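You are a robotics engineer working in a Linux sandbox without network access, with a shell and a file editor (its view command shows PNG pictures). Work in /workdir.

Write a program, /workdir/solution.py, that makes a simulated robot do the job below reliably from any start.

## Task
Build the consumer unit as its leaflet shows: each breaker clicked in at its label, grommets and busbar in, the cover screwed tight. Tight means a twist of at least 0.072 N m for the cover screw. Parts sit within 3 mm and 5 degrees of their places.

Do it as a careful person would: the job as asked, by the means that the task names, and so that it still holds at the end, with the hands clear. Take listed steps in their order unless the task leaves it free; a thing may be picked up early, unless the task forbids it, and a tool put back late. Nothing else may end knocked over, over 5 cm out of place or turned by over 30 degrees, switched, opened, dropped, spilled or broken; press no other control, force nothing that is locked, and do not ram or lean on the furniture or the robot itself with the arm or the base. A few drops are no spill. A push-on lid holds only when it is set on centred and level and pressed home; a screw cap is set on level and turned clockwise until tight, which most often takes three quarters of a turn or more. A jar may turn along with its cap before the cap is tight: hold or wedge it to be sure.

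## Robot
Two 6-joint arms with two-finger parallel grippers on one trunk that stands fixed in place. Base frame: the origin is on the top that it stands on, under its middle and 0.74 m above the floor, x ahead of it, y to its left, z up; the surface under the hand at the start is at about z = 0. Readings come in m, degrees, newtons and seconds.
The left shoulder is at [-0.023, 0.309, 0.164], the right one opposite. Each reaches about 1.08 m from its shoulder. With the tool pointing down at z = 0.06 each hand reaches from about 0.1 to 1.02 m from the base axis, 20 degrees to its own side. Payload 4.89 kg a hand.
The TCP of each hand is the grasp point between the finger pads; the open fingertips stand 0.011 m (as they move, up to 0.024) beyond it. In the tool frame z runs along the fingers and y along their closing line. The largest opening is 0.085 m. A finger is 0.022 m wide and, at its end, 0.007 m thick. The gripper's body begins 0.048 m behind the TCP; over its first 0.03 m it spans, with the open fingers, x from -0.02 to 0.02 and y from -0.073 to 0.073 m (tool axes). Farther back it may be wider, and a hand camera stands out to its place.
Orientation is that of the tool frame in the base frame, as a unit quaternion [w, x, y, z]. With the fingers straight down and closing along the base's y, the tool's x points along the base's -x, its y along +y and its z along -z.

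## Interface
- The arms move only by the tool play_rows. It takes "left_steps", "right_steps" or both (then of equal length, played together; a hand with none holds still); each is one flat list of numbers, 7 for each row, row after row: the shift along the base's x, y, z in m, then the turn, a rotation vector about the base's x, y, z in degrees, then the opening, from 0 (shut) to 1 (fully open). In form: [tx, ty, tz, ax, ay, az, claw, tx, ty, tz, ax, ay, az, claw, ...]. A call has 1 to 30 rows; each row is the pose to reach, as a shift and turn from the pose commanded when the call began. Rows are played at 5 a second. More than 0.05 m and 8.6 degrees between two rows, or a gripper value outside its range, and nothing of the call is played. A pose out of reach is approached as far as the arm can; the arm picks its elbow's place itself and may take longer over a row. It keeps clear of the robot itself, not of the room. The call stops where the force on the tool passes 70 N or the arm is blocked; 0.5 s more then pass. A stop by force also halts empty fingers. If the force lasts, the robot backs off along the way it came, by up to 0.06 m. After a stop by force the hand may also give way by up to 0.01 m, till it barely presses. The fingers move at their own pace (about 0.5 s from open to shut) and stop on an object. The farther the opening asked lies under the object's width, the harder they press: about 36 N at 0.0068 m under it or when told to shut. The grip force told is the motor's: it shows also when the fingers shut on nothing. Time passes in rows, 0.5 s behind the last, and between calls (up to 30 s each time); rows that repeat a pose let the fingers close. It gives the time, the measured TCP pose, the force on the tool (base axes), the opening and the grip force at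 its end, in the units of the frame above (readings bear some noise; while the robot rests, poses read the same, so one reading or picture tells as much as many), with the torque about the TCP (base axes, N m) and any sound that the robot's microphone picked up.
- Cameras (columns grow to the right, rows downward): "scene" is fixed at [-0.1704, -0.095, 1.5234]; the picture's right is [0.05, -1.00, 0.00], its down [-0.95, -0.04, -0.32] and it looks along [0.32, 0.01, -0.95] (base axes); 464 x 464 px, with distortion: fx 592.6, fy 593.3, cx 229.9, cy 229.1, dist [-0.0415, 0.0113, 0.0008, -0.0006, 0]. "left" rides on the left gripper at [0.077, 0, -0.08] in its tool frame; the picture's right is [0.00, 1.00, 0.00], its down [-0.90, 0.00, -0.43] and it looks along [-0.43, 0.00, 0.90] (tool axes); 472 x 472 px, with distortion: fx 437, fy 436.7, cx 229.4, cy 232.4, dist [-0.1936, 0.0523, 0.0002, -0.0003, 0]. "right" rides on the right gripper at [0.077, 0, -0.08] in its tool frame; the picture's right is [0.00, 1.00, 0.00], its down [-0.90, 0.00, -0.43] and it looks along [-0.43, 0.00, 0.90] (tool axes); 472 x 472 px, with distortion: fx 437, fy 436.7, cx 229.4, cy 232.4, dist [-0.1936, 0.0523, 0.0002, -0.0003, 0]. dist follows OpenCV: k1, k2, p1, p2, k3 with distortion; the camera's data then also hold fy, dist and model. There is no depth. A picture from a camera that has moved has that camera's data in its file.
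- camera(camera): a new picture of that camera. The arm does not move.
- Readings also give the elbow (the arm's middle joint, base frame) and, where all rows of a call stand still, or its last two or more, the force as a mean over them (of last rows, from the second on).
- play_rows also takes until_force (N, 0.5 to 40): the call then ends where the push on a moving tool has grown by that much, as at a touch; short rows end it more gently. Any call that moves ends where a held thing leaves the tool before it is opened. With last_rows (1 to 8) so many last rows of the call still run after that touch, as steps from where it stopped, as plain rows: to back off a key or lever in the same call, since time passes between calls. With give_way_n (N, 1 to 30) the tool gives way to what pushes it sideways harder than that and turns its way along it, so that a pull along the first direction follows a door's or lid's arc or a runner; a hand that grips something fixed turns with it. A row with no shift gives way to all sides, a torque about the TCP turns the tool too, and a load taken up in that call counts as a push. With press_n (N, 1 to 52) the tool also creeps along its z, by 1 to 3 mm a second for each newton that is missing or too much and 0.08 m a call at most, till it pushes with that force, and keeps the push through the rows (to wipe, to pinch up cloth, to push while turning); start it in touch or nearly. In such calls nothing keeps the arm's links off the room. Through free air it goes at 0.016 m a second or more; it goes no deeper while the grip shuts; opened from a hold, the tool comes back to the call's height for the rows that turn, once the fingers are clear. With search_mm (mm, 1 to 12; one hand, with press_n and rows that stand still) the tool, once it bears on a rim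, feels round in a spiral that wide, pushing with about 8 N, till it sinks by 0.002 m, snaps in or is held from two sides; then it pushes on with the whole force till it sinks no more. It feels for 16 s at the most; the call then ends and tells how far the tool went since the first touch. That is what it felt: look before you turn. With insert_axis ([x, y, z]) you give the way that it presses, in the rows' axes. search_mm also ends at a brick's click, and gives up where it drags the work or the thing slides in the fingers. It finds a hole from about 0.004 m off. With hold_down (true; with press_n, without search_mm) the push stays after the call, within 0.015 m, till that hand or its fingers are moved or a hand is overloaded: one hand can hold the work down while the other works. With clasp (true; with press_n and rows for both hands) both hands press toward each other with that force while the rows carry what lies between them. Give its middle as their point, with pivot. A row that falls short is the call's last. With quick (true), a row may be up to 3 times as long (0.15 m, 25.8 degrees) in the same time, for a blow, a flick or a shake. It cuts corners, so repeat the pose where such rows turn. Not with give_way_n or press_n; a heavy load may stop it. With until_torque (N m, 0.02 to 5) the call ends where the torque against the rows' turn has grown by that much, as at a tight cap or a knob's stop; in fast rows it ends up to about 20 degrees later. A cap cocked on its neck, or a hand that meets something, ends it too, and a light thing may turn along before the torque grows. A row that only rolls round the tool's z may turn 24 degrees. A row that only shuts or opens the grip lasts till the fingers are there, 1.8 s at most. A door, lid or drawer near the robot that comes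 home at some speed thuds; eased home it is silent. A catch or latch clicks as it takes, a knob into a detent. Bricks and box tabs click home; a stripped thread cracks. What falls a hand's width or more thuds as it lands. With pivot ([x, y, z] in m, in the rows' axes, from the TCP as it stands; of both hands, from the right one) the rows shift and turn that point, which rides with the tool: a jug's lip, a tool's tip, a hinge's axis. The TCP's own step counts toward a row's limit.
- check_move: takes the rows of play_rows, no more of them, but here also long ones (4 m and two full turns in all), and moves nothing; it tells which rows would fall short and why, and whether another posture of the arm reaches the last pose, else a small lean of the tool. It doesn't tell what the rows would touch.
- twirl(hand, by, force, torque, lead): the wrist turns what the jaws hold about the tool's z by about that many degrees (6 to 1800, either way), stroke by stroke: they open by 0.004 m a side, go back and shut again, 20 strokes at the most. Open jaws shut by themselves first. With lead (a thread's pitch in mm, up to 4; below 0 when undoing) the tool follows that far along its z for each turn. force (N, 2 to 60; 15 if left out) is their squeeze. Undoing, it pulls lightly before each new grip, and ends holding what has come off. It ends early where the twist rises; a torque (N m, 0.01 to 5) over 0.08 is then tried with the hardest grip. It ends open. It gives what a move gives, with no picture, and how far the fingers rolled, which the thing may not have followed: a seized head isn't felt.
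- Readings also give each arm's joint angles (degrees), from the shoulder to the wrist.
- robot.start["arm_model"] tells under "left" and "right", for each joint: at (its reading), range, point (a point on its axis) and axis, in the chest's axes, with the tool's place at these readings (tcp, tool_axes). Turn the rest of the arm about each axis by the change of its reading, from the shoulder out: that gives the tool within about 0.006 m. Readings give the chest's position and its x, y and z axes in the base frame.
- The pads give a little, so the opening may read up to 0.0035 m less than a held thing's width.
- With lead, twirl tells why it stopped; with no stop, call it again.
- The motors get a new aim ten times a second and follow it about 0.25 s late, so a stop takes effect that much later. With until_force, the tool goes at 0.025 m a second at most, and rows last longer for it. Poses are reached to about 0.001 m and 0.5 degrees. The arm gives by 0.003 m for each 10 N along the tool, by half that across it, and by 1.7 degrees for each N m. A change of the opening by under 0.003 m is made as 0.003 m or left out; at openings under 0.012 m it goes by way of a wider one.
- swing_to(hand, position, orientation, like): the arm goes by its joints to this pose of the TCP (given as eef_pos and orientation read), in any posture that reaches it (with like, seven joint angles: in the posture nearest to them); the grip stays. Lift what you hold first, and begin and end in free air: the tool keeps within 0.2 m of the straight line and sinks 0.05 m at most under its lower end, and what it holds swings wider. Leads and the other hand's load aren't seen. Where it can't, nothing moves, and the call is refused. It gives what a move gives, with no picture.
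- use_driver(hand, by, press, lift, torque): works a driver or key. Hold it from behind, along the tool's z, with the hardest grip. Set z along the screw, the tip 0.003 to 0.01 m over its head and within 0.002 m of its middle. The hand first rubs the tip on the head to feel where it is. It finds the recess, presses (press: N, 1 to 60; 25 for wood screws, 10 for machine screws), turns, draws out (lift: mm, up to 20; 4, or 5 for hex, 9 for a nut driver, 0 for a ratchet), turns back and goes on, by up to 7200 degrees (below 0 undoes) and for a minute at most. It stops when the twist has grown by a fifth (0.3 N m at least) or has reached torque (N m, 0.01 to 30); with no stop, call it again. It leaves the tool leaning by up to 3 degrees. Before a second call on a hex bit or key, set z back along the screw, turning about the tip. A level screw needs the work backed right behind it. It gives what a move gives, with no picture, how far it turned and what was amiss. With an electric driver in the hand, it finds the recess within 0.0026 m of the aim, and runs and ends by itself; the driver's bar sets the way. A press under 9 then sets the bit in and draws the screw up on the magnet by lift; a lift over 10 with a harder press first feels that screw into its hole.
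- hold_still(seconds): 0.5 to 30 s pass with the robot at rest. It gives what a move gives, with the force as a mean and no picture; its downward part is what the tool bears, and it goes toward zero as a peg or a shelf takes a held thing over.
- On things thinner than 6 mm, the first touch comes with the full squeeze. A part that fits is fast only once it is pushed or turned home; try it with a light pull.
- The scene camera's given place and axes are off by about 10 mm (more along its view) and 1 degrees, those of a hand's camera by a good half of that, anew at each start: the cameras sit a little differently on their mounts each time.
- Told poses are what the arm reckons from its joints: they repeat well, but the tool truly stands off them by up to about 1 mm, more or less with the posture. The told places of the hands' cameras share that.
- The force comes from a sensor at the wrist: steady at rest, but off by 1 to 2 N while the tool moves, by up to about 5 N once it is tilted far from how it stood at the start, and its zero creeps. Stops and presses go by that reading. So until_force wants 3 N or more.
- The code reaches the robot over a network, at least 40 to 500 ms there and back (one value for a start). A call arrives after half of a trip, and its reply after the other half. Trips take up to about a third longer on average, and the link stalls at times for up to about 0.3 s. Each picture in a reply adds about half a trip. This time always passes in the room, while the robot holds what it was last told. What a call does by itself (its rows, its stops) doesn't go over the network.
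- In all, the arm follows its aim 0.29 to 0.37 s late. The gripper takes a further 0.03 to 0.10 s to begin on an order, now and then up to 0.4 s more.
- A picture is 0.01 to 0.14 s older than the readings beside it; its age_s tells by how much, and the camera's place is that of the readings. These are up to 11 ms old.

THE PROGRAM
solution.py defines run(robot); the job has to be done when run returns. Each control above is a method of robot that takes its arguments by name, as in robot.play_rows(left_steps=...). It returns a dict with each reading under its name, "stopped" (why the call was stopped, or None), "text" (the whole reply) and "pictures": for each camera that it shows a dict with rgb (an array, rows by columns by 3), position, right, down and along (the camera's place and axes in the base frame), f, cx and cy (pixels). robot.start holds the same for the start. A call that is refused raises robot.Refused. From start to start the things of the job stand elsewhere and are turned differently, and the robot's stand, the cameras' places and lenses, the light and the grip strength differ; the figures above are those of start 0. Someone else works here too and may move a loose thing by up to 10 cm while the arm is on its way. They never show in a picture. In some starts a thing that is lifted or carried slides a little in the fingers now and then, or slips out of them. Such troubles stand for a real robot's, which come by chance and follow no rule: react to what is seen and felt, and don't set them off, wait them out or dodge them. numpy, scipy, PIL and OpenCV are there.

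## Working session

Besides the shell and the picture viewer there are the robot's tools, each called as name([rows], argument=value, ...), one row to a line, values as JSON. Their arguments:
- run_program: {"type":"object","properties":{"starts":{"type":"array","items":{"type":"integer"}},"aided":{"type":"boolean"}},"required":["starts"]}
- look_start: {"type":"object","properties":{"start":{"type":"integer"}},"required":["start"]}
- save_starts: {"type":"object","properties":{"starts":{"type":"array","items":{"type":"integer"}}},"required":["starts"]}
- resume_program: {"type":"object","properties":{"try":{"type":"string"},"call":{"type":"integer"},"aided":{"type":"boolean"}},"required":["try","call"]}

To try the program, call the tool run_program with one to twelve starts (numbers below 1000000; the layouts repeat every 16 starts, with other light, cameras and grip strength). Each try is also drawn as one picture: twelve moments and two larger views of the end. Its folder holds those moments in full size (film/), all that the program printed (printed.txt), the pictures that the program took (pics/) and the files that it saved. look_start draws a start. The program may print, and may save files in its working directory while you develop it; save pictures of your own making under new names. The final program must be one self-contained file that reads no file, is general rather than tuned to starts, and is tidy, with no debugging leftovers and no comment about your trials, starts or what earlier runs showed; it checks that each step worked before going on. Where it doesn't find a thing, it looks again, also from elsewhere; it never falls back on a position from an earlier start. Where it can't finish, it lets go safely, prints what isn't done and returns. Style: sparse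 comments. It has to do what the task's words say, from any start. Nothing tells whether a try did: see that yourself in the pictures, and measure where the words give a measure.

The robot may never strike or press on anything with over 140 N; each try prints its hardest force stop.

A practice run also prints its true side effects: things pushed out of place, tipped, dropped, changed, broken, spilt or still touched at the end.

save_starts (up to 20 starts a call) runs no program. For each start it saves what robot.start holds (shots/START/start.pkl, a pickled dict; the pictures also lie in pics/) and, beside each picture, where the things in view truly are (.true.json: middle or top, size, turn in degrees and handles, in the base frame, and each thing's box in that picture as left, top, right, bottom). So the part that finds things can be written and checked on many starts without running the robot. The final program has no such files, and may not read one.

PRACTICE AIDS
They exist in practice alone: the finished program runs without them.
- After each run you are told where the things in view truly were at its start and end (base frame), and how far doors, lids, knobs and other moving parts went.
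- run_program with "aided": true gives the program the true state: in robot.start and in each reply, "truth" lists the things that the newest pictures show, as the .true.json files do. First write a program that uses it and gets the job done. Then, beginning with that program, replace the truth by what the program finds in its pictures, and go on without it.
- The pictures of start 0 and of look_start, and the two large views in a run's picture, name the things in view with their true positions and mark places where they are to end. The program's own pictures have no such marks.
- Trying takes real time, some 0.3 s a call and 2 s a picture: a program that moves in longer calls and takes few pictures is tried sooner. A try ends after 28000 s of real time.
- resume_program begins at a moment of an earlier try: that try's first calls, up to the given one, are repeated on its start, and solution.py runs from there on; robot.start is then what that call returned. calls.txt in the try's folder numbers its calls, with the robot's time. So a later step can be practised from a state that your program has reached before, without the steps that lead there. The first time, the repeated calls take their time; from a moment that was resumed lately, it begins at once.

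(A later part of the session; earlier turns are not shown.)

run_program(starts=[1,3,4,5,6,7,8,10,11,12,13,15])

```text
start 1: the program ran to its end; ended at 87 s after 54 calls; force stops 0; side effects: none; picture: runs/008_start1/film.png
truly, at the start (base frame, m): comb busbar middle [0.121, -0.15, 0.014], turned -179.0 degrees; cable grommet middle [0.179, 0.254, 0.015], turned 123.0 degrees; cable grommet middle [0.244, 0.178, 0.015], turned -133.0 degrees; cable grommet middle [0.115, 0.008, 0.015], turned -24.0 degrees; consumer unit cover middle [0.375, 0.305, 0.013], turned -81.0 degrees; main switch middle [0.234, -0.488, 0.018], turned -167.0 degrees; earth leakage breaker middle [0.133, -0.244, 0.018], turned -26.0 degrees; oven breaker middle [0.25, -0.308, 0.041], turned -95.0 degrees; hob breaker middle [0.348, -0.188, 0.041], turned -95.0 degrees; socket breaker middle [0.386, -0.424, 0.041], turned -72.0 degrees; fan breaker middle [0.251, -0.236, 0.041], turned -92.0 degrees; lighting breaker middle [0.38, -0.294, 0.041], turned -63.0 degrees; blanking piece middle [0.26, -0.388, 0.036], turned -67.0 degrees; cover screw middle [0.254, 0.265, 0.003], turned 82.0 degrees; electric cross screwdriver middle [0.482, -0.302, 0.159], turned -85.0 degrees; way bar (green end pushed in: it drives in; red: o middle [0.478, -0.302, 0.108], slid to 0.005 (shut -0.005, open 0.005)
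truly, at the end (base frame, m): comb busbar middle [0.121, -0.15, 0.014], turned -179.0 degrees; cable grommet middle [0.179, 0.254, 0.015], turned 123.0 degrees; cable grommet middle [0.244, 0.178, 0.015], turned -133.0 degrees; cable grommet middle [0.115, 0.008, 0.015], turned -24.0 degrees; consumer unit cover middle [0.375, 0.305, 0.013], turned -81.0 degrees; main switch middle [0.234, -0.488, 0.018], turned -167.0 degrees; earth leakage breaker middle [0.133, -0.244, 0.018], turned -26.0 degrees; oven breaker middle [0.25, -0.308, 0.041], turned -95.0 degrees; hob breaker middle [0.348, -0.188, 0.041], turned -95.0 degrees; socket breaker middle [0.386, -0.424, 0.041], turned -72.0 degrees; fan breaker middle [0.251, -0.236, 0.041], turned -92.0 degrees; lighting breaker middle [0.38, -0.294, 0.041], turned -63.0 degrees; blanking piece middle [0.26, -0.388, 0.036], turned -67.0 degrees; cover screw middle [0.254, 0.265, 0.003], turned 82.0 degrees; electric cross screwdriver middle [0.482, -0.302, 0.159], turned -85.0 degrees; way bar (green end pushed in: it drives in; red: o middle [0.478, -0.302, 0.108], slid to 0.005 (shut -0.005, open 0.005)
truly, parts that move: way bar (green end pushed in: it drives in; red: o slides from -5 (shut) to 5 (open) mm: 5 at the start, 5 to 5 on the way, 5 at the end
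left [array([0.83, 0.76, 0.68, 0.78, 0.76, 0.78]), array([0.79, 0.67, 0.63, 0.71, 0.73, 0.69])] [ 3.56587753e-01 -1.59559738e-02  7.59746441e-05] [ 0.80732621 -1.01974732  3.09087596] [-0.15929535 -0.07324125  0.58129381]
right [array([0.77, 0.77, 0.8 , 0.75, 0.75]), array([0.68, 0.72, 0.7 , 0.71, 0.66])] [ 3.54165493e-01 -1.39793698e-02  7.64059063e-05] [-2.5313148   5.75785993  3.62622612] [0.26705972 0.16764932 0.13484932]
done 54 87.0 55.42949986457825

start 3: the program ran to its end; ended at 99 s after 53 calls; force stops 0; side effects: none; picture: runs/008_start3/film.png
truly, at the start (base frame, m): comb busbar middle [0.106, 0.051, 0.014], turned 134.0 degrees; cable grommet middle [0.262, 0.238, 0.015], turned 82.0 degrees; cable grommet middle [0.102, 0.137, 0.015], turned -57.0 degrees; cable grommet middle [0.246, 0.083, 0.015], turned 167.0 degrees; consumer unit cover middle [0.362, 0.369, 0.013], turned -89.0 degrees; main switch middle [0.228, -0.435, 0.018], turned -102.0 degrees; earth leakage breaker middle [0.135, -0.06, 0.018], turned 73.0 degrees; oven breaker middle [0.2, -0.149, 0.041], turned -107.0 degrees; hob breaker middle [0.369, -0.144, 0.041], turned -95.0 degrees; socket breaker middle [0.413, -0.27, 0.041], turned -114.0 degrees; fan breaker middle [0.229, -0.235, 0.041], turned -69.0 degrees; lighting breaker middle [0.332, -0.192, 0.041], turned -98.0 degrees; blanking piece middle [0.348, -0.353, 0.036], turned -69.0 degrees; electric cross screwdriver middle [0.532, -0.26, 0.159], turned -65.0 degrees; way bar (green end pushed in: it drives in; red: o middle [0.528, -0.262, 0.108], slid to 0.005 (shut -0.005, open 0.005); consumer unit leaflet middle [0.593, 0.1, 0.133], turned -95.0 degrees
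truly, at the end (base frame, m): comb busbar middle [0.106, 0.051, 0.014], turned 134.0 degrees; cable grommet middle [0.262, 0.238, 0.015], turned 82.0 degrees; cable grommet middle [0.102, 0.137, 0.015], turned -57.0 degrees; cable grommet middle [0.246, 0.083, 0.015], turned 167.0 degrees; consumer unit cover middle [0.362, 0.369, 0.013], turned -89.0 degrees; main switch middle [0.228, -0.435, 0.018], turned -102.0 degrees; earth leakage breaker middle [0.135, -0.06, 0.018], turned 73.0 degrees; oven breaker middle [0.2, -0.149, 0.041], turned -107.0 degrees; hob breaker middle [0.369, -0.144, 0.041], turned -95.0 degrees; socket breaker middle [0.413, -0.27, 0.041], turned -114.0 degrees; fan breaker middle [0.229, -0.235, 0.041], turned -69.0 degrees; lighting breaker middle [0.332, -0.192, 0.041], turned -98.0 degrees; blanking piece middle [0.348, -0.353, 0.036], turned -69.0 degrees; electric cross screwdriver middle [0.532, -0.26, 0.159], turned -65.0 degrees; way bar (green end pushed in: it drives in; red: o middle [0.528, -0.262, 0.108], slid to 0.005 (shut -0.005, open 0.005)
truly, parts that move: way bar (green end pushed in: it drives in; red: o slides from -5 (shut) to 5 (open) mm: 5 at the start, 5 to 5 on the way, 5 at the end; electric cross screwdriver shaft turns from 0 (shut) to 360 (open) degrees: 0 at the start, 0 to 0 on the way, 0 at the end
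left [array([0.78, 0.73, 0.7 , 0.78, 0.78, 0.74]), array([0.76, 0.64, 0.66, 0.73, 0.75, 0.65])] [3.54704874e-01 3.30016269e-02 2.78855488e-04] [  3.20749003  -2.13769277 -15.23249602] [-0.34275836 -0.11199011 -0.26197918]
right [array([0.74, 0.74, 0.78, 0.72, 0.73]), array([0.67, 0.71, 0.69, 0.69, 0.62])] [ 3.55247779e-01  3.40125906e-02 -1.87848291e-04] [-7.91322518  2.34688404  3.05052728] [ 0.20902203  0.20106622 -0.02582998]
done 53 98.7 61.89646005630493

start 4: the program ran to its end; ended at 96 s after 53 calls; force stops 0; side effects: none; picture: runs/008_start4/film.png
truly, at the start (base frame, m): comb busbar middle [0.161, -0.038, 0.014], turned -83.0 degrees; cable grommet middle [0.145, 0.254, 0.015], turned 129.0 degrees; cable grommet middle [0.098, 0.013, 0.015], turned -172.0 degrees; consumer unit cover middle [0.35, 0.3, 0.013], turned -106.0 degrees; main switch middle [0.347, -0.442, 0.018], turned -132.0 degrees; earth leakage breaker middle [0.092, -0.128, 0.018], turned 18.0 degrees; hob breaker middle [0.44, -0.195, 0.041], turned -103.0 degrees; socket breaker middle [0.366, -0.362, 0.041], turned -111.0 degrees; fan breaker middle [0.219, -0.307, 0.041], turned -93.0 degrees; lighting breaker middle [0.336, -0.225, 0.041], turned -94.0 degrees; blanking piece middle [0.227, -0.392, 0.036], turned -123.0 degrees; electric cross screwdriver middle [0.502, -0.294, 0.159], turned -80.0 degrees; consumer unit leaflet middle [0.614, 0.016, 0.133], turned -92.0 degrees; way bar (green end pushed in: it drives in; red: o middle [0.498, -0.294, 0.108], slid to 0.005 (shut -0.005, open 0.005); electric cross screwdriver shaft middle [0.503, -0.293, 0.055], turned to 0.0 degrees (shut 0.0, open 360.0); tool block middle [0.503, -0.293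, 0.035], turned -80.0 degrees
truly, at the end (base frame, m): cable grommet middle [0.145, 0.254, 0.015], turned 129.0 degrees; consumer unit cover middle [0.35, 0.3, 0.013], turned -106.0 degrees; main switch middle [0.347, -0.442, 0.018], turned -132.0 degrees; earth leakage breaker middle [0.092, -0.128, 0.018], turned 18.0 degrees; oven breaker middle [0.21, -0.208, 0.041], turned -71.0 degrees; hob breaker middle [0.44, -0.195, 0.041], turned -103.0 degrees; socket breaker middle [0.366, -0.362, 0.041], turned -111.0 degrees; fan breaker middle [0.219, -0.307, 0.041], turned -93.0 degrees; lighting breaker middle [0.336, -0.225, 0.041], turned -94.0 degrees; blanking piece middle [0.227, -0.392, 0.036], turned -123.0 degrees; electric cross screwdriver middle [0.502, -0.294, 0.159], turned -80.0 degrees; way bar (green end pushed in: it drives in; red: o middle [0.498, -0.294, 0.108], slid to 0.005 (shut -0.005, open 0.005); tool block middle [0.503, -0.293, 0.035], turned -80.0 degrees
truly, parts that move: way bar (green end pushed in: it drives in; red: o slides from -5 (shut) to 5 (open) mm: 5 at the start, 5 to 5 on the way, 5 at the end; electric cross screwdriver shaft turns from 0 (shut) to 360 (open) degrees: 0 at the start, 0 to 0 on the way, 0 at the end
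left [array([0.79, 0.76, 0.73, 0.77, 0.76, 0.75]), array([0.76, 0.65, 0.67, 0.71, 0.73, 0.67])] [ 0.35572387 -0.01425833  0.00117932] [-3.62517194  5.71327997 -2.41456419] [-0.04192595  0.20251226 -0.04965641]
right [array([0.75, 0.79, 0.77, 0.77, 0.77]), array([0.66, 0.73, 0.7 , 0.73, 0.67])] [ 0.35607119 -0.01472924  0.00049919] [-0.78281118 -1.99442864 -0.33021342] [-0.01575188  0.20035407 -0.34069282]
done 53 95.4 61.5026650428772

start 5: the program ran to its end; ended at 80 s after 53 calls; force stops 0; side effects: none; picture: runs/008_start5/film.png
truly, at the start (base frame, m): comb busbar middle [0.128, -0.077, 0.014], turned 109.0 degrees; cable grommet middle [0.129, 0.079, 0.015], turned 105.0 degrees; cable grommet middle [0.261, 0.14, 0.015], turned 22.0 degrees; cable grommet middle [0.178, 0.1, 0.015], turned -120.0 degrees; consumer unit cover middle [0.346, 0.303, 0.013], turned 106.0 degrees; main switch middle [0.446, -0.407, 0.018], turned 55.0 degrees; earth leakage breaker middle [0.159, -0.204, 0.018], turned -20.0 degrees; oven breaker middle [0.321, -0.326, 0.041], turned -88.0 degrees; hob breaker middle [0.285, -0.198, 0.041], turned -77.0 degrees; socket breaker middle [0.286, -0.407, 0.041], turned -103.0 degrees; fan breaker middle [0.256, -0.252, 0.041], turned -80.0 degrees; lighting breaker middle [0.415, -0.193, 0.041], turned -108.0 degrees; blanking piece middle [0.19, -0.322, 0.036], turned -114.0 degrees; consumer unit leaflet middle [0.57, 0.082, 0.133], turned -88.0 degrees; electric cross screwdriver middle [0.522, -0.266, 0.159], turned -94.0 degrees; way bar (green end pushed in: it drives in; red: o middle [0.518, -0.266, 0.108], slid to 0.005 (shut -0.005, open 0.005)
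truly, at the end (base frame, m): comb busbar middle [0.128, -0.077, 0.014], turned 109.0 degrees; cable grommet middle [0.129, 0.079, 0.015], turned 105.0 degrees; cable grommet middle [0.261, 0.14, 0.015], turned 22.0 degrees; cable grommet middle [0.178, 0.1, 0.015], turned -120.0 degrees; consumer unit cover middle [0.346, 0.303, 0.013], turned 106.0 degrees; main switch middle [0.446, -0.407, 0.018], turned 55.0 degrees; earth leakage breaker middle [0.159, -0.204, 0.018], turned -20.0 degrees; oven breaker middle [0.321, -0.326, 0.041], turned -88.0 degrees; hob breaker middle [0.285, -0.198, 0.041], turned -77.0 degrees; socket breaker middle [0.286, -0.407, 0.041], turned -103.0 degrees; fan breaker middle [0.256, -0.252, 0.041], turned -80.0 degrees; lighting breaker middle [0.415, -0.193, 0.041], turned -108.0 degrees; blanking piece middle [0.19, -0.322, 0.036], turned -114.0 degrees; electric cross screwdriver middle [0.522, -0.266, 0.159], turned -94.0 degrees; way bar (green end pushed in: it drives in; red: o middle [0.518, -0.266, 0.108], slid to 0.005 (shut -0.005, open 0.005)
truly, parts that move: way bar (green end pushed in: it drives in; red: o slides from -5 (shut) to 5 (open) mm: 5 at the start, 5 to 5 on the way, 5 at the end; electric cross screwdriver shaft turns from 0 (shut) to 360 (open) degrees: 0 at the start, 0 to 0 on the way, 0 at the end
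left [array([0.79, 0.73, 0.66, 0.78, 0.76, 0.74]), array([0.76, 0.64, 0.63, 0.69, 0.73, 0.66])] [ 3.54358134e-01 -1.52021752e-02 -1.81810576e-04] [-0.85665662  0.65694976 -2.49649066] [ 0.56980879  0.2237291  -0.05308915]
right [array([0.41, 0.34, 0.28, 0.26, 0.3 ]), array([0.3 , 0.41, 0.28, 0.32, 0.32])] [ 3.54086131e-01 -1.49705685e-02 -3.38433111e-04] [ 8.1004027  18.65755242  0.80283019] [ 4.00204006 -0.95290884  1.86730687]
done 53 80.2 51.90910029411316

start 6: the program ran to its end; ended at 100 s after 53 calls; force stops 0; side effects: none; picture: runs/008_start6/film.png
truly, at the start (base frame, m): comb busbar middle [0.12, -0.012, 0.014], turned 89.0 degrees; cable grommet middle [0.327, 0.149, 0.015], turned 155.0 degrees; cable grommet middle [0.174, 0.061, 0.015], turned -52.0 degrees; consumer unit cover middle [0.36, 0.301, 0.013], turned 86.0 degrees; main switch middle [0.508, -0.409, 0.018], turned -46.0 degrees; earth leakage breaker middle [0.117, -0.177, 0.018], turned 95.0 degrees; oven breaker middle [0.377, -0.308, 0.041], turned -97.0 degrees; hob breaker middle [0.366, -0.209, 0.041], turned -107.0 degrees; socket breaker middle [0.379, -0.36, 0.041], turned -96.0 degrees; fan breaker middle [0.175, -0.275, 0.041], turned -84.0 degrees; lighting breaker middle [0.259, -0.211, 0.041], turned -85.0 degrees; blanking piece middle [0.255, -0.369, 0.036], turned -103.0 degrees; cover screw middle [0.164, 0.397, 0.003], turned 156.0 degrees; electric cross screwdriver middle [0.531, -0.278, 0.159], turned -89.0 degrees; way bar (green end pushed in: it drives in; red: o middle [0.526, -0.278, 0.108], slid to 0.005 (shut -0.005, open 0.005); electric cross screwdriver shaft middle [0.532, -0.278, 0.055], turned to 0.0 degrees (shut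 0.0, open 360.0)
truly, at the end (base frame, m): cable grommet middle [0.142, 0.229, 0.015], turned 0.0 degrees; cable grommet middle [0.327, 0.149, 0.015], turned 155.0 degrees; consumer unit cover middle [0.36, 0.301, 0.013], turned 86.0 degrees; main switch middle [0.508, -0.409, 0.018], turned -46.0 degrees; oven breaker middle [0.377, -0.308, 0.041], turned -97.0 degrees; socket breaker middle [0.379, -0.36, 0.041], turned -96.0 degrees; fan breaker middle [0.175, -0.275, 0.041], turned -84.0 degrees; lighting breaker middle [0.259, -0.211, 0.041], turned -85.0 degrees; blanking piece middle [0.255, -0.369, 0.036], turned -103.0 degrees; cover screw middle [0.164, 0.397, 0.003], turned 156.0 degrees; cover screw middle [0.087, 0.272, 0.003], turned -74.0 degrees; electric cross screwdriver middle [0.531, -0.278, 0.159], turned -89.0 degrees; way bar (green end pushed in: it drives in; red: o middle [0.526, -0.278, 0.108], slid to 0.005 (shut -0.005, open 0.005)
truly, parts that move: way bar (green end pushed in: it drives in; red: o slides from -5 (shut) to 5 (open) mm: 5 at the start, 5 to 5 on the way, 5 at the end; electric cross screwdriver shaft turns from 0 (shut) to 360 (open) degrees: 0 at the start, 0 to 0 on the way, 0 at the end
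left [array([0.63, 0.39, 0.31, 0.75, 0.62, 0.47]), array([0.68, 0.42, 0.39, 0.73, 0.63, 0.5 ])] [ 0.35530466 -0.01531695  0.00057389] [6.27731503 4.49628818 4.15779595] [-0.52842115 -0.35876076 -0.474675  ]
right [array([0.29, 0.24, 0.27, 0.2 , 0.28]), array([0.28, 0.23, 0.28, 0.21, 0.31])] [ 0.35469896 -0.01452354  0.00054203] [ -1.47658443   4.64152956 -10.1852888 ] [-0.05668053  0.75216903 -3.33961771]
done 53 99.2 61.28085470199585

start 7: the program ran to its end; ended at 103 s after 53 calls; force stops 0; side effects: none; picture: runs/008_start7/film.png
truly, at the start (base frame, m): comb busbar middle [0.136, 0.058, 0.014], turned 91.0 degrees; cable grommet middle [0.105, 0.226, 0.015], turned -38.0 degrees; cable grommet middle [0.097, 0.134, 0.015], turned -11.0 degrees; cable grommet middle [0.174, 0.071, 0.015], turned 156.0 degrees; consumer unit cover middle [0.37, 0.322, 0.013], turned 15.0 degrees; main switch middle [0.443, -0.439, 0.018], turned 93.0 degrees; earth leakage breaker middle [0.192, -0.18, 0.018], turned -128.0 degrees; oven breaker middle [0.281, -0.316, 0.041], turned -68.0 degrees; hob breaker middle [0.351, -0.183, 0.041], turned -98.0 degrees; socket breaker middle [0.337, -0.416, 0.041], turned -97.0 degrees; fan breaker middle [0.176, -0.282, 0.041], turned -100.0 degrees; lighting breaker middle [0.348, -0.244, 0.041], turned -94.0 degrees; blanking piece middle [0.306, -0.369, 0.036], turned -91.0 degrees; cover screw middle [0.203, 0.388, 0.004], turned 22.0 degrees; electric cross screwdriver middle [0.482, -0.281, 0.159], turned -107.0 degrees; way bar (green end pushed in: it drives in; red: o middle [0.478, -0.28, 0.108], slid to 0.005 (shut -0.005, open 0.005)
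truly, at the end (base frame, m): consumer unit cover middle [0.37, 0.322, 0.013], turned 15.0 degrees; main switch middle [0.443, -0.439, 0.018], turned 93.0 degrees; earth leakage breaker middle [0.192, -0.18, 0.018], turned -128.0 degrees; oven breaker middle [0.281, -0.316, 0.041], turned -68.0 degrees; hob breaker middle [0.351, -0.183, 0.041], turned -98.0 degrees; socket breaker middle [0.337, -0.416, 0.041], turned -97.0 degrees; fan breaker middle [0.176, -0.282, 0.041], turned -100.0 degrees; lighting breaker middle [0.348, -0.244, 0.041], turned -94.0 degrees; blanking piece middle [0.306, -0.369, 0.036], turned -91.0 degrees; cover screw middle [0.203, 0.388, 0.004], turned 22.0 degrees; electric cross screwdriver middle [0.482, -0.281, 0.159], turned -107.0 degrees; way bar (green end pushed in: it drives in; red: o middle [0.478, -0.28, 0.108], slid to 0.005 (shut -0.005, open 0.005); tool block middle [0.483, -0.281, 0.035], turned -107.0 degrees
truly, parts that move: way bar (green end pushed in: it drives in; red: o slides from -5 (shut) to 5 (open) mm: 5 at the start, 5 to 5 on the way, 5 at the end
left [array([0.79, 0.36, 0.31, 0.78, 0.72, 0.52]), array([0.77, 0.67, 0.7 , 0.72, 0.76, 0.65])] [ 3.54422553e-01 -1.43678577e-02  3.05572588e-04] [-6.79487403 -2.26140967 -6.38615193] [0.05415654 0.02218272 0.32354035]
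right [array([0.66, 0.71, 0.7 , 0.7 , 0.66]), array([0.76, 0.77, 0.79, 0.74, 0.76])] [ 3.54651016e-01 -1.51506688e-02  1.11481756e-04] [-3.56658292 -2.86043948  0.57052841] [-0.20913393  0.47161147 -0.02644112]
done 53 102.5 59.05887222290039

start 8: the program ran to its end; ended at 96 s after 53 calls; force stops 0; side effects: none; picture: runs/008_start8/film.png
truly, at the start (base frame, m): comb busbar middle [0.142, 0.056, 0.005], turned -109.0 degrees; cable grommet middle [0.067, 0.109, 0.015], turned 120.0 degrees; cable grommet middle [0.139, 0.123, 0.015], turned -154.0 degrees; consumer unit cover middle [0.376, 0.305, 0.013], turned -92.0 degrees; main switch middle [0.214, -0.086, 0.018], turned -108.0 degrees; earth leakage breaker middle [0.208, -0.171, 0.018], turned 128.0 degrees; oven breaker middle [0.203, -0.263, 0.041], turned -91.0 degrees; hob breaker middle [0.411, -0.154, 0.041], turned -85.0 degrees; socket breaker middle [0.294, -0.364, 0.041], turned -66.0 degrees; fan breaker middle [0.233, -0.223, 0.041], turned -98.0 degrees; lighting breaker middle [0.389, -0.23, 0.041], turned -78.0 degrees; blanking piece middle [0.18, -0.316, 0.036], turned -85.0 degrees; cover screw middle [0.132, 0.289, 0.004], turned 148.0 degrees; cover screw middle [0.175, 0.241, 0.004], turned 69.0 degrees; electric cross screwdriver middle [0.515, -0.219, 0.159], turned -91.0 degrees; way bar (green end pushed in: it drives in; red: o middle [0.51, -0.219, 0.108], slid to 0.005 (shut -0.005, open 0.005)
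truly, at the end (base frame, m): comb busbar middle [0.142, 0.056, 0.005], turned -109.0 degrees; cable grommet middle [0.067, 0.109, 0.015], turned 120.0 degrees; cable grommet middle [0.139, 0.123, 0.015], turned -154.0 degrees; consumer unit cover middle [0.376, 0.305, 0.013], turned -92.0 degrees; main switch middle [0.214, -0.086, 0.018], turned -108.0 degrees; earth leakage breaker middle [0.208, -0.171, 0.018], turned 128.0 degrees; oven breaker middle [0.203, -0.263, 0.041], turned -91.0 degrees; hob breaker middle [0.411, -0.154, 0.041], turned -85.0 degrees; socket breaker middle [0.294, -0.364, 0.041], turned -66.0 degrees; fan breaker middle [0.233, -0.223, 0.041], turned -98.0 degrees; lighting breaker middle [0.389, -0.23, 0.041], turned -78.0 degrees; blanking piece middle [0.18, -0.316, 0.036], turned -85.0 degrees; cover screw middle [0.132, 0.289, 0.004], turned 148.0 degrees; cover screw middle [0.175, 0.241, 0.004], turned 69.0 degrees; electric cross screwdriver middle [0.515, -0.219, 0.159], turned -91.0 degrees; way bar (green end pushed in: it drives in; red: o middle [0.51, -0.219, 0.108], slid to 0.005 (shut -0.005, open 0.005)
truly, parts that move: way bar (green end pushed in: it drives in; red: o slides from -5 (shut) to 5 (open) mm: 5 at the start, 5 to 5 on the way, 5 at the end
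left [array([0.8 , 0.74, 0.71, 0.79, 0.79, 0.76]), array([0.75, 0.62, 0.66, 0.71, 0.76, 0.67])] [0.3541259  0.03584456 0.00088719] [ 3.090178   -0.19465759  2.92498011] [-0.01764377  0.38878362  0.4809263 ]
right [array([0.75, 0.78, 0.8 , 0.74, 0.77]), array([0.67, 0.73, 0.73, 0.71, 0.68])] [ 0.35481677  0.03422578 -0.00052577] [4.29901818 1.72443109 5.83077823] [ 0.07506378 -0.01456293 -0.65856704]
done 53 95.5 59.8603150844574

start 10: the program ran to its end; ended at 86 s after 53 calls; force stops 0; side effects: none; picture: runs/008_start10/film.png
truly, at the start (base frame, m): comb busbar middle [0.16, -0.05, 0.014], turned 83.0 degrees; cable grommet middle [0.12, 0.23, 0.015], turned 90.0 degrees; cable grommet middle [0.11, 0.147, 0.015], turned 113.0 degrees; cable grommet middle [0.247, 0.092, 0.015], turned -47.0 degrees; consumer unit cover middle [0.341, 0.286, 0.013], turned -90.0 degrees; main switch middle [0.09, -0.161, 0.018], turned -116.0 degrees; earth leakage breaker middle [0.252, -0.164, 0.041], turned -163.0 degrees; hob breaker middle [0.387, -0.206, 0.041], turned -110.0 degrees; socket breaker middle [0.396, -0.415, 0.041], turned -59.0 degrees; fan breaker middle [0.342, -0.299, 0.041], turned -92.0 degrees; lighting breaker middle [0.266, -0.253, 0.041], turned -101.0 degrees; blanking piece middle [0.266, -0.397, 0.036], turned -78.0 degrees; electric cross screwdriver middle [0.482, -0.29, 0.159], turned -84.0 degrees; way bar (green end pushed in: it drives in; red: o middle [0.478, -0.291, 0.108], slid to 0.005 (shut -0.005, open 0.005); consumer unit leaflet middle [0.561, 0.027, 0.133], turned -89.0 degrees; electric cross screwdriver shaft middle [0.483, -0.29, 0.055], turned to 0.0 degrees (shut 0.0, open 360.0)
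truly, at the end (base frame, m): comb busbar middle [0.16, -0.05, 0.014], turned 83.0 degrees; cable grommet middle [0.12, 0.23, 0.015], turned 90.0 degrees; cable grommet middle [0.11, 0.147, 0.015], turned 113.0 degrees; cable grommet middle [0.247, 0.092, 0.015], turned -47.0 degrees; consumer unit cover middle [0.341, 0.286, 0.013], turned -90.0 degrees; main switch middle [0.09, -0.161, 0.018], turned -116.0 degrees; earth leakage breaker middle [0.252, -0.164, 0.041], turned -163.0 degrees; oven breaker middle [0.189, -0.317, 0.041], turned -96.0 degrees; hob breaker middle [0.387, -0.206, 0.041], turned -110.0 degrees; socket breaker middle [0.396, -0.415, 0.041], turned -59.0 degrees; fan breaker middle [0.342, -0.299, 0.041], turned -92.0 degrees; lighting breaker middle [0.266, -0.253, 0.041], turned -101.0 degrees; blanking piece middle [0.266, -0.397, 0.036], turned -78.0 degrees; electric cross screwdriver middle [0.482, -0.29, 0.159], turned -84.0 degrees; way bar (green end pushed in: it drives in; red: o middle [0.478, -0.291, 0.108], slid to 0.005 (shut -0.005, open 0.005); tool block middle [0.483, -0.29, 0.035], turned -84.0 degrees
truly, parts that move: way bar (green end pushed in: it drives in; red: o slides from -5 (shut) to 5 (open) mm: 5 at the start, 5 to 5 on the way, 5 at the end; electric cross screwdriver shaft turns from 0 (shut) to 360 (open) degrees: 0 at the start, 0 to 0 on the way, 0 at the end
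left [array([0.76, 0.42, 0.26, 0.67, 0.59, 0.39]), array([0.74, 0.26, 0.29, 0.71, 0.37, 0.36])] [ 0.36268538 -0.02419912  0.00155054] [-3.13654668  6.54572446 -4.37852263] [0.01384738 0.60868271 2.02935698]
right [array([0.29, 0.28, 0.27, 0.29, 0.27]), array([0.25, 0.29, 0.3 , 0.3 , 0.26])] [ 0.35912266 -0.02105276 -0.00048233] [  7.52703356 -13.52963688  11.91207104] [-1.85062012 -1.06419966 -1.47752703]
done 53 85.7 58.802520751953125

start 11: the program ran to its end; ended at 91 s after 53 calls; force stops 0; side effects: none; picture: runs/008_start11/film.png
truly, at the start (base frame, m): comb busbar middle [0.094, -0.014, 0.014], turned -74.0 degrees; cable grommet middle [0.147, 0.209, 0.015], turned -80.0 degrees; consumer unit cover middle [0.362, 0.267, 0.013], turned -96.0 degrees; main switch middle [0.482, -0.426, 0.018], turned 27.0 degrees; earth leakage breaker middle [0.142, -0.157, 0.018], turned 19.0 degrees; oven breaker middle [0.306, -0.311, 0.041], turned -82.0 degrees; hob breaker middle [0.361, -0.208, 0.041], turned -70.0 degrees; socket breaker middle [0.328, -0.422, 0.041], turned -95.0 degrees; fan breaker middle [0.186, -0.273, 0.041], turned -108.0 degrees; lighting breaker middle [0.392, -0.271, 0.041], turned -89.0 degrees; blanking piece middle [0.186, -0.333, 0.036], turned -109.0 degrees; cover screw middle [0.245, 0.405, 0.003], turned 84.0 degrees; consumer unit leaflet middle [0.61, 0.075, 0.133], turned -93.0 degrees; electric cross screwdriver middle [0.491, -0.283, 0.159], turned -101.0 degrees; way bar (green end pushed in: it drives in; red: o middle [0.487, -0.282, 0.108], slid to 0.005 (shut -0.005, open 0.005); electric cross screwdriver shaft middle [0.492, -0.283, 0.055], turned to 0.0 degrees (shut 0.0, open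 360.0)
truly, at the end (base frame, m): cable grommet middle [0.147, 0.28, 0.015], turned 123.0 degrees; consumer unit cover middle [0.362, 0.267, 0.013], turned -96.0 degrees; main switch middle [0.482, -0.426, 0.018], turned 27.0 degrees; oven breaker middle [0.306, -0.311, 0.041], turned -82.0 degrees; socket breaker middle [0.328, -0.422, 0.041], turned -95.0 degrees; fan breaker middle [0.186, -0.273, 0.041], turned -108.0 degrees; blanking piece middle [0.186, -0.333, 0.036], turned -109.0 degrees; cover screw middle [0.245, 0.405, 0.003], turned 84.0 degrees; cover screw middle [0.237, 0.284, 0.004], turned -153.0 degrees; electric cross screwdriver middle [0.491, -0.283, 0.159], turned -101.0 degrees; tool block middle [0.492, -0.283, 0.035], turned -101.0 degrees
truly, parts that move: way bar (green end pushed in: it drives in; red: o slides from -5 (shut) to 5 (open) mm: 5 at the start, 5 to 5 on the way, 5 at the end; electric cross screwdriver shaft turns from 0 (shut) to 360 (open) degrees: 0 at the start, 0 to 0 on the way, 0 at the end
left [array([0.82, 0.78, 0.76, 0.79, 0.8 , 0.77]), array([0.78, 0.69, 0.7 , 0.73, 0.76, 0.68])] [ 0.35698067 -0.01495945  0.00079744] [4.44709815 1.49961003 8.17323734] [-1.60453298e-01 -3.48364976e-01  3.38414103e-04]
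right [array([0.27, 0.24, 0.32, 0.33, 0.33]), array([0.49, 0.64, 0.32, 0.4 , 0.3 ])] [ 0.35472895 -0.01539747  0.00273149] [ 5.15575321 -1.55571553  1.77770919] [ 1.2823435  -0.18716217  0.38325206]
done 53 90.7 56.322208881378174

start 12: the program ran to its end; ended at 85 s after 53 calls; force stops 0; side effects: none; picture: runs/008_start12/film.png
truly, at the start (base frame, m): comb busbar middle [0.129, -0.042, 0.014], turned -33.0 degrees; cable grommet middle [0.097, 0.177, 0.015], turned -2.0 degrees; cable grommet middle [0.175, 0.155, 0.015], turned -164.0 degrees; cable grommet middle [0.101, 0.025, 0.015], turned -148.0 degrees; consumer unit cover middle [0.373, 0.295, 0.013], turned -108.0 degrees; main switch middle [0.359, -0.318, 0.041], turned -87.0 degrees; earth leakage breaker middle [0.15, -0.212, 0.018], turned 172.0 degrees; oven breaker middle [0.183, -0.326, 0.041], turned -97.0 degrees; hob breaker middle [0.369, -0.203, 0.041], turned -87.0 degrees; socket breaker middle [0.355, -0.419, 0.041], turned -91.0 degrees; fan breaker middle [0.253, -0.274, 0.041], turned -96.0 degrees; lighting breaker middle [0.422, -0.264, 0.041], turned -89.0 degrees; blanking piece middle [0.336, -0.382, 0.036], turned -89.0 degrees; cover screw middle [0.182, 0.401, 0.003], turned 50.0 degrees; electric cross screwdriver middle [0.523, -0.306, 0.159], turned -94.0 degrees; way bar (green end pushed in: it drives in; red: o middle [0.519, -0.305, 0.108], slid to 0.005 (shut -0.005, open 0.005)
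truly, at the end (base frame, m): consumer unit cover middle [0.373, 0.295, 0.013], turned -108.0 degrees; main switch middle [0.359, -0.318, 0.041], turned -87.0 degrees; earth leakage breaker middle [0.15, -0.212, 0.018], turned 172.0 degrees; oven breaker middle [0.183, -0.326, 0.041], turned -97.0 degrees; socket breaker middle [0.355, -0.419, 0.041], turned -91.0 degrees; fan breaker middle [0.253, -0.274, 0.041], turned -96.0 degrees; blanking piece middle [0.336, -0.382, 0.036], turned -89.0 degrees; cover screw middle [0.182, 0.401, 0.003], turned 50.0 degrees
truly, parts that move: way bar (green end pushed in: it drives in; red: o slides from -5 (shut) to 5 (open) mm: 5 at the start, 5 to 5 on the way, 5 at the end
left [array([0.83, 0.81, 0.81, 0.83, 0.79, 0.77]), array([0.8 , 0.71, 0.76, 0.76, 0.77, 0.68])] [ 0.35557343 -0.01340993  0.00087509] [-2.15153002  0.86930135 -5.76769424] [0.2322989  0.42818266 0.77878763]
right [array([0.75, 0.76, 0.77, 0.75, 0.75]), array([0.67, 0.71, 0.68, 0.71, 0.66])] [ 3.55104762e-01 -1.46915217e-02  2.26145170e-04] [1.17699945 5.07279707 3.36348339] [-0.1661629  -0.09460039  0.10206601]
done 53 84.7 54.04302358627319

start 13: the program ran to its end; ended at 88 s after 53 calls; force stops 0; side effects: none; picture: runs/008_start13/film.png
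truly, at the start (base frame, m): comb busbar middle [0.21, -0.021, 0.021], turned -90.0 degrees; cable grommet middle [0.292, 0.17, 0.015], turned 26.0 degrees; cable grommet middle [0.21, 0.1, 0.023], turned -90.0 degrees; consumer unit cover middle [0.415, 0.359, 0.013], turned 7.0 degrees; main switch middle [0.283, -0.449, 0.018], turned -133.0 degrees; earth leakage breaker middle [0.151, -0.184, 0.018], turned -108.0 degrees; oven breaker middle [0.228, -0.316, 0.041], turned -82.0 degrees; hob breaker middle [0.257, -0.184, 0.041], turned -102.0 degrees; socket breaker middle [0.353, -0.312, 0.041], turned -103.0 degrees; fan breaker middle [0.258, -0.228, 0.041], turned -89.0 degrees; lighting breaker middle [0.359, -0.204, 0.041], turned -96.0 degrees; blanking piece middle [0.124, -0.291, 0.036], turned -121.0 degrees; cover screw middle [0.254, 0.447, 0.004], turned 133.0 degrees; electric cross screwdriver middle [0.49, -0.275, 0.159], turned -123.0 degrees; consumer unit leaflet middle [0.614, 0.015, 0.133], turned -90.0 degrees; way bar (green end pushed in: it drives in; red: o middle [0.486, -0.273, 0.108], slid to 0.005 (shut -0.005, open 0.005)
truly, at the end (base frame, m): comb busbar middle [0.21, -0.021, 0.021], turned -90.0 degrees; cable grommet middle [0.292, 0.17, 0.015], turned 26.0 degrees; cable grommet middle [0.21, 0.1, 0.023], turned -90.0 degrees; consumer unit cover middle [0.415, 0.359, 0.013], turned 7.0 degrees; main switch middle [0.283, -0.449, 0.018], turned -133.0 degrees; earth leakage breaker middle [0.151, -0.184, 0.018], turned -108.0 degrees; oven breaker middle [0.228, -0.316, 0.041], turned -82.0 degrees; hob breaker middle [0.257, -0.184, 0.041], turned -102.0 degrees; socket breaker middle [0.353, -0.312, 0.041],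 turned -103.0 degrees; fan breaker middle [0.258, -0.228, 0.041], turned -89.0 degrees; lighting breaker middle [0.359, -0.204, 0.041], turned -96.0 degrees; blanking piece middle [0.124, -0.291, 0.036], turned -121.0 degrees; cover screw middle [0.254, 0.447, 0.004], turned 133.0 degrees; electric cross screwdriver middle [0.49, -0.275, 0.159], turned -123.0 degrees; way bar (green end pushed in: it drives in; red: o middle [0.486, -0.273, 0.108], slid to 0.005 (shut -0.005, open 0.005); tool block middle [0.491, -0.276, 0.035], turned -123.0 degrees
truly, parts that move: way bar (green end pushed in: it drives in; red: o slides from -5 (shut) to 5 (open) mm: 5 at the start, 5 to 5 on the way, 5 at the end; electric cross screwdriver shaft turns from 0 (shut) to 360 (open) degrees: 0 at the start, 0 to 0 on the way, 0 at the end
left [array([0.75, 0.45, 0.24, 0.61, 0.63, 0.35]), array([0.72, 0.42, 0.26, 0.55, 0.61, 0.36])] [ 0.3478709  -0.0048341  -0.00117485] [3.01766991 4.33963114 2.49064732] [ 0.63612174 -0.62822169  1.40507986]
right [array([0.3 , 0.27, 0.27, 0.27, 0.37]), array([0.25, 0.33, 0.31, 0.29, 0.31])] [ 3.51725442e-01 -8.22533642e-03 -2.10602049e-04] [  3.41349563  21.84223865 -11.31240713] [ 3.00569804 -0.50100339  2.15787512]
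done 53 88.0 58.19549345970154

start 15: the program ran to its end; ended at 88 s after 53 calls; force stops 0; side effects: none; picture: runs/008_start15/film.png
truly, at the start (base frame, m): comb busbar middle [0.187, -0.122, 0.014], turned -179.0 degrees; cable grommet middle [0.077, 0.11, 0.015], turned 39.0 degrees; cable grommet middle [0.131, 0.148, 0.015], turned 77.0 degrees; cable grommet middle [0.111, 0.058, 0.015], turned -94.0 degrees; consumer unit cover middle [0.355, 0.27, 0.013], turned -90.0 degrees; main switch middle [0.359, -0.322, 0.041], turned -94.0 degrees; earth leakage breaker middle [0.031, -0.141, 0.018], turned -66.0 degrees; oven breaker middle [0.143, -0.272, 0.041], turned -69.0 degrees; hob breaker middle [0.495, -0.175, 0.041], turned -89.0 degrees; socket breaker middle [0.255, -0.414, 0.041], turned -81.0 degrees; fan breaker middle [0.269, -0.196, 0.041], turned -106.0 degrees; lighting breaker middle [0.381, -0.22, 0.041], turned -94.0 degrees; blanking piece middle [0.213, -0.36, 0.036], turned -81.0 degrees; consumer unit leaflet middle [0.564, 0.064, 0.133], turned -91.0 degrees; electric cross screwdriver middle [0.517, -0.307, 0.159], turned -112.0 degrees; way bar (green end pushed in: it drives in; red: o middle [0.513, -0.305, 0.108], slid to 0.005 (shut -0.005, open 0.005)
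truly, at the end (base frame, m): comb busbar middle [0.187, -0.122, 0.014], turned -179.0 degrees; cable grommet middle [0.077, 0.11, 0.015], turned 39.0 degrees; cable grommet middle [0.131, 0.148, 0.015], turned 77.0 degrees; cable grommet middle [0.111, 0.058, 0.015], turned -94.0 degrees; consumer unit cover middle [0.355, 0.27, 0.013], turned -90.0 degrees; main switch middle [0.359, -0.322, 0.041], turned -94.0 degrees; earth leakage breaker middle [0.031, -0.141, 0.018], turned -66.0 degrees; oven breaker middle [0.143, -0.272, 0.041], turned -69.0 degrees; hob breaker middle [0.495, -0.175, 0.041], turned -89.0 degrees; socket breaker middle [0.255, -0.414, 0.041], turned -81.0 degrees; fan breaker middle [0.269, -0.196, 0.041], turned -106.0 degrees; lighting breaker middle [0.381, -0.22, 0.041], turned -94.0 degrees; blanking piece middle [0.213, -0.36, 0.036], turned -81.0 degrees; tool block middle [0.518, -0.307, 0.035], turned -112.0 degrees
truly, parts that move: way bar (green end pushed in: it drives in; red: o slides from -5 (shut) to 5 (open) mm: 5 at the start, 5 to 5 on the way, 5 at the end; electric cross screwdriver shaft turns from 0 (shut) to 360 (open) degrees: 0 at the start, 0 to 0 on the way, 0 at the end
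left [array([0.78, 0.29, 0.21, 0.77, 0.75, 0.47]), array([0.76, 0.28, 0.25, 0.66, 0.7 , 0.34])] [ 0.36011341 -0.01005075  0.00237546] [ 2.19363027  0.03665393 -5.47836451] [ 0.37855874 -0.1154954   0.18996313]
right [array([0.73, 0.78, 0.76, 0.72, 0.68]), array([0.65, 0.73, 0.68, 0.68, 0.58])] [ 0.35516523 -0.01426714 -0.00038924] [ 0.41031506 -6.57602079  3.21368641] [-0.22892082  0.62567971 -0.5336194 ]
done 53 87.6 56.02322721481323
```

```bash
cd /workdir; ls runs src; ls runs/008_start5; cat src/g_bench.py | head -30; head -5 runs/008_start5/log.txt
```

```text
runs:
002_start5
003_start0
004_start0
005_start0
006_start2
007_start0
007_start14
007_start2
007_start9
008_start1
008_start10
008_start11
008_start12
008_start13
008_start15
008_start3
008_start4
008_start5
008_start6
008_start7
008_start8

src:
a_geom.py
b_shapes.py
c_view.py
d_room.py
e_find.py
f_arm.py
g_bench.py
calls.txt
film
film.png
log.txt
pics
printed.txt
rec.pkl
solution.py
state_survey_53.pkl


# ---------------------------------------------------------------- what is on the table

def block_out(x, y, height):
    return Thing("unseen", Shape([box("grey", x, y, (0, height))], 10000), pose())


class Bench:
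    """The robot, and what it knows of the table."""

    def __init__(self, robot):
        self.robot = robot
        self.arms = [Arm(self, name) for name in HANDS]
        self.things, self.views, self.floor = [], [], 0.27
        self.unseen = [block_out((710, 1500), 1500, 420)]

    def obstacles(self):
        return self.things + self.unseen

    def find_box(self):
        for arm in self.arms:
            for x, y in itertools.product((0.35, 0.2, 0.5), (0, -0.22, 0.22, -0.44, 0.44)):
                view = arm.look_at((x, y, 0), 0.46, angles((10, 25)))
                if view is None:
                    continue
                guesses = Survey([view], (x - 0.25, y - 0.25), (x + 0.25, y + 0.25)).sweep(BASE, pose(), 3)
                fits = [fit(BASE, T @ turn(rz(a)), [view], spread((20, 20, 5), (0.7, 0.7, 5)))
                        for _, T in guesses for a in (0, 180)]
                T, score, count = max(fits, key=lambda f: f[1])
1 4.4 play_rows right 18 {} [-0.1063, -0.2491, 0.5845] [0.7, 0.1, 0.6] 0.0851 
2 6.3 play_rows left 6 {} [0.3245, -0.0004, 0.356] [-0.1, 0.3, 0.9] 0.0851 
3 6.3 camera left 0 {'camera': 'left'}    taken
4 10.5 play_rows left 14 {} [0.3593, -0.0912, 0.2958] [0.3, -0.3, 0.0] 0.0851 
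5 10.5 camera left 0 {'camera': 'left'}    taken
```

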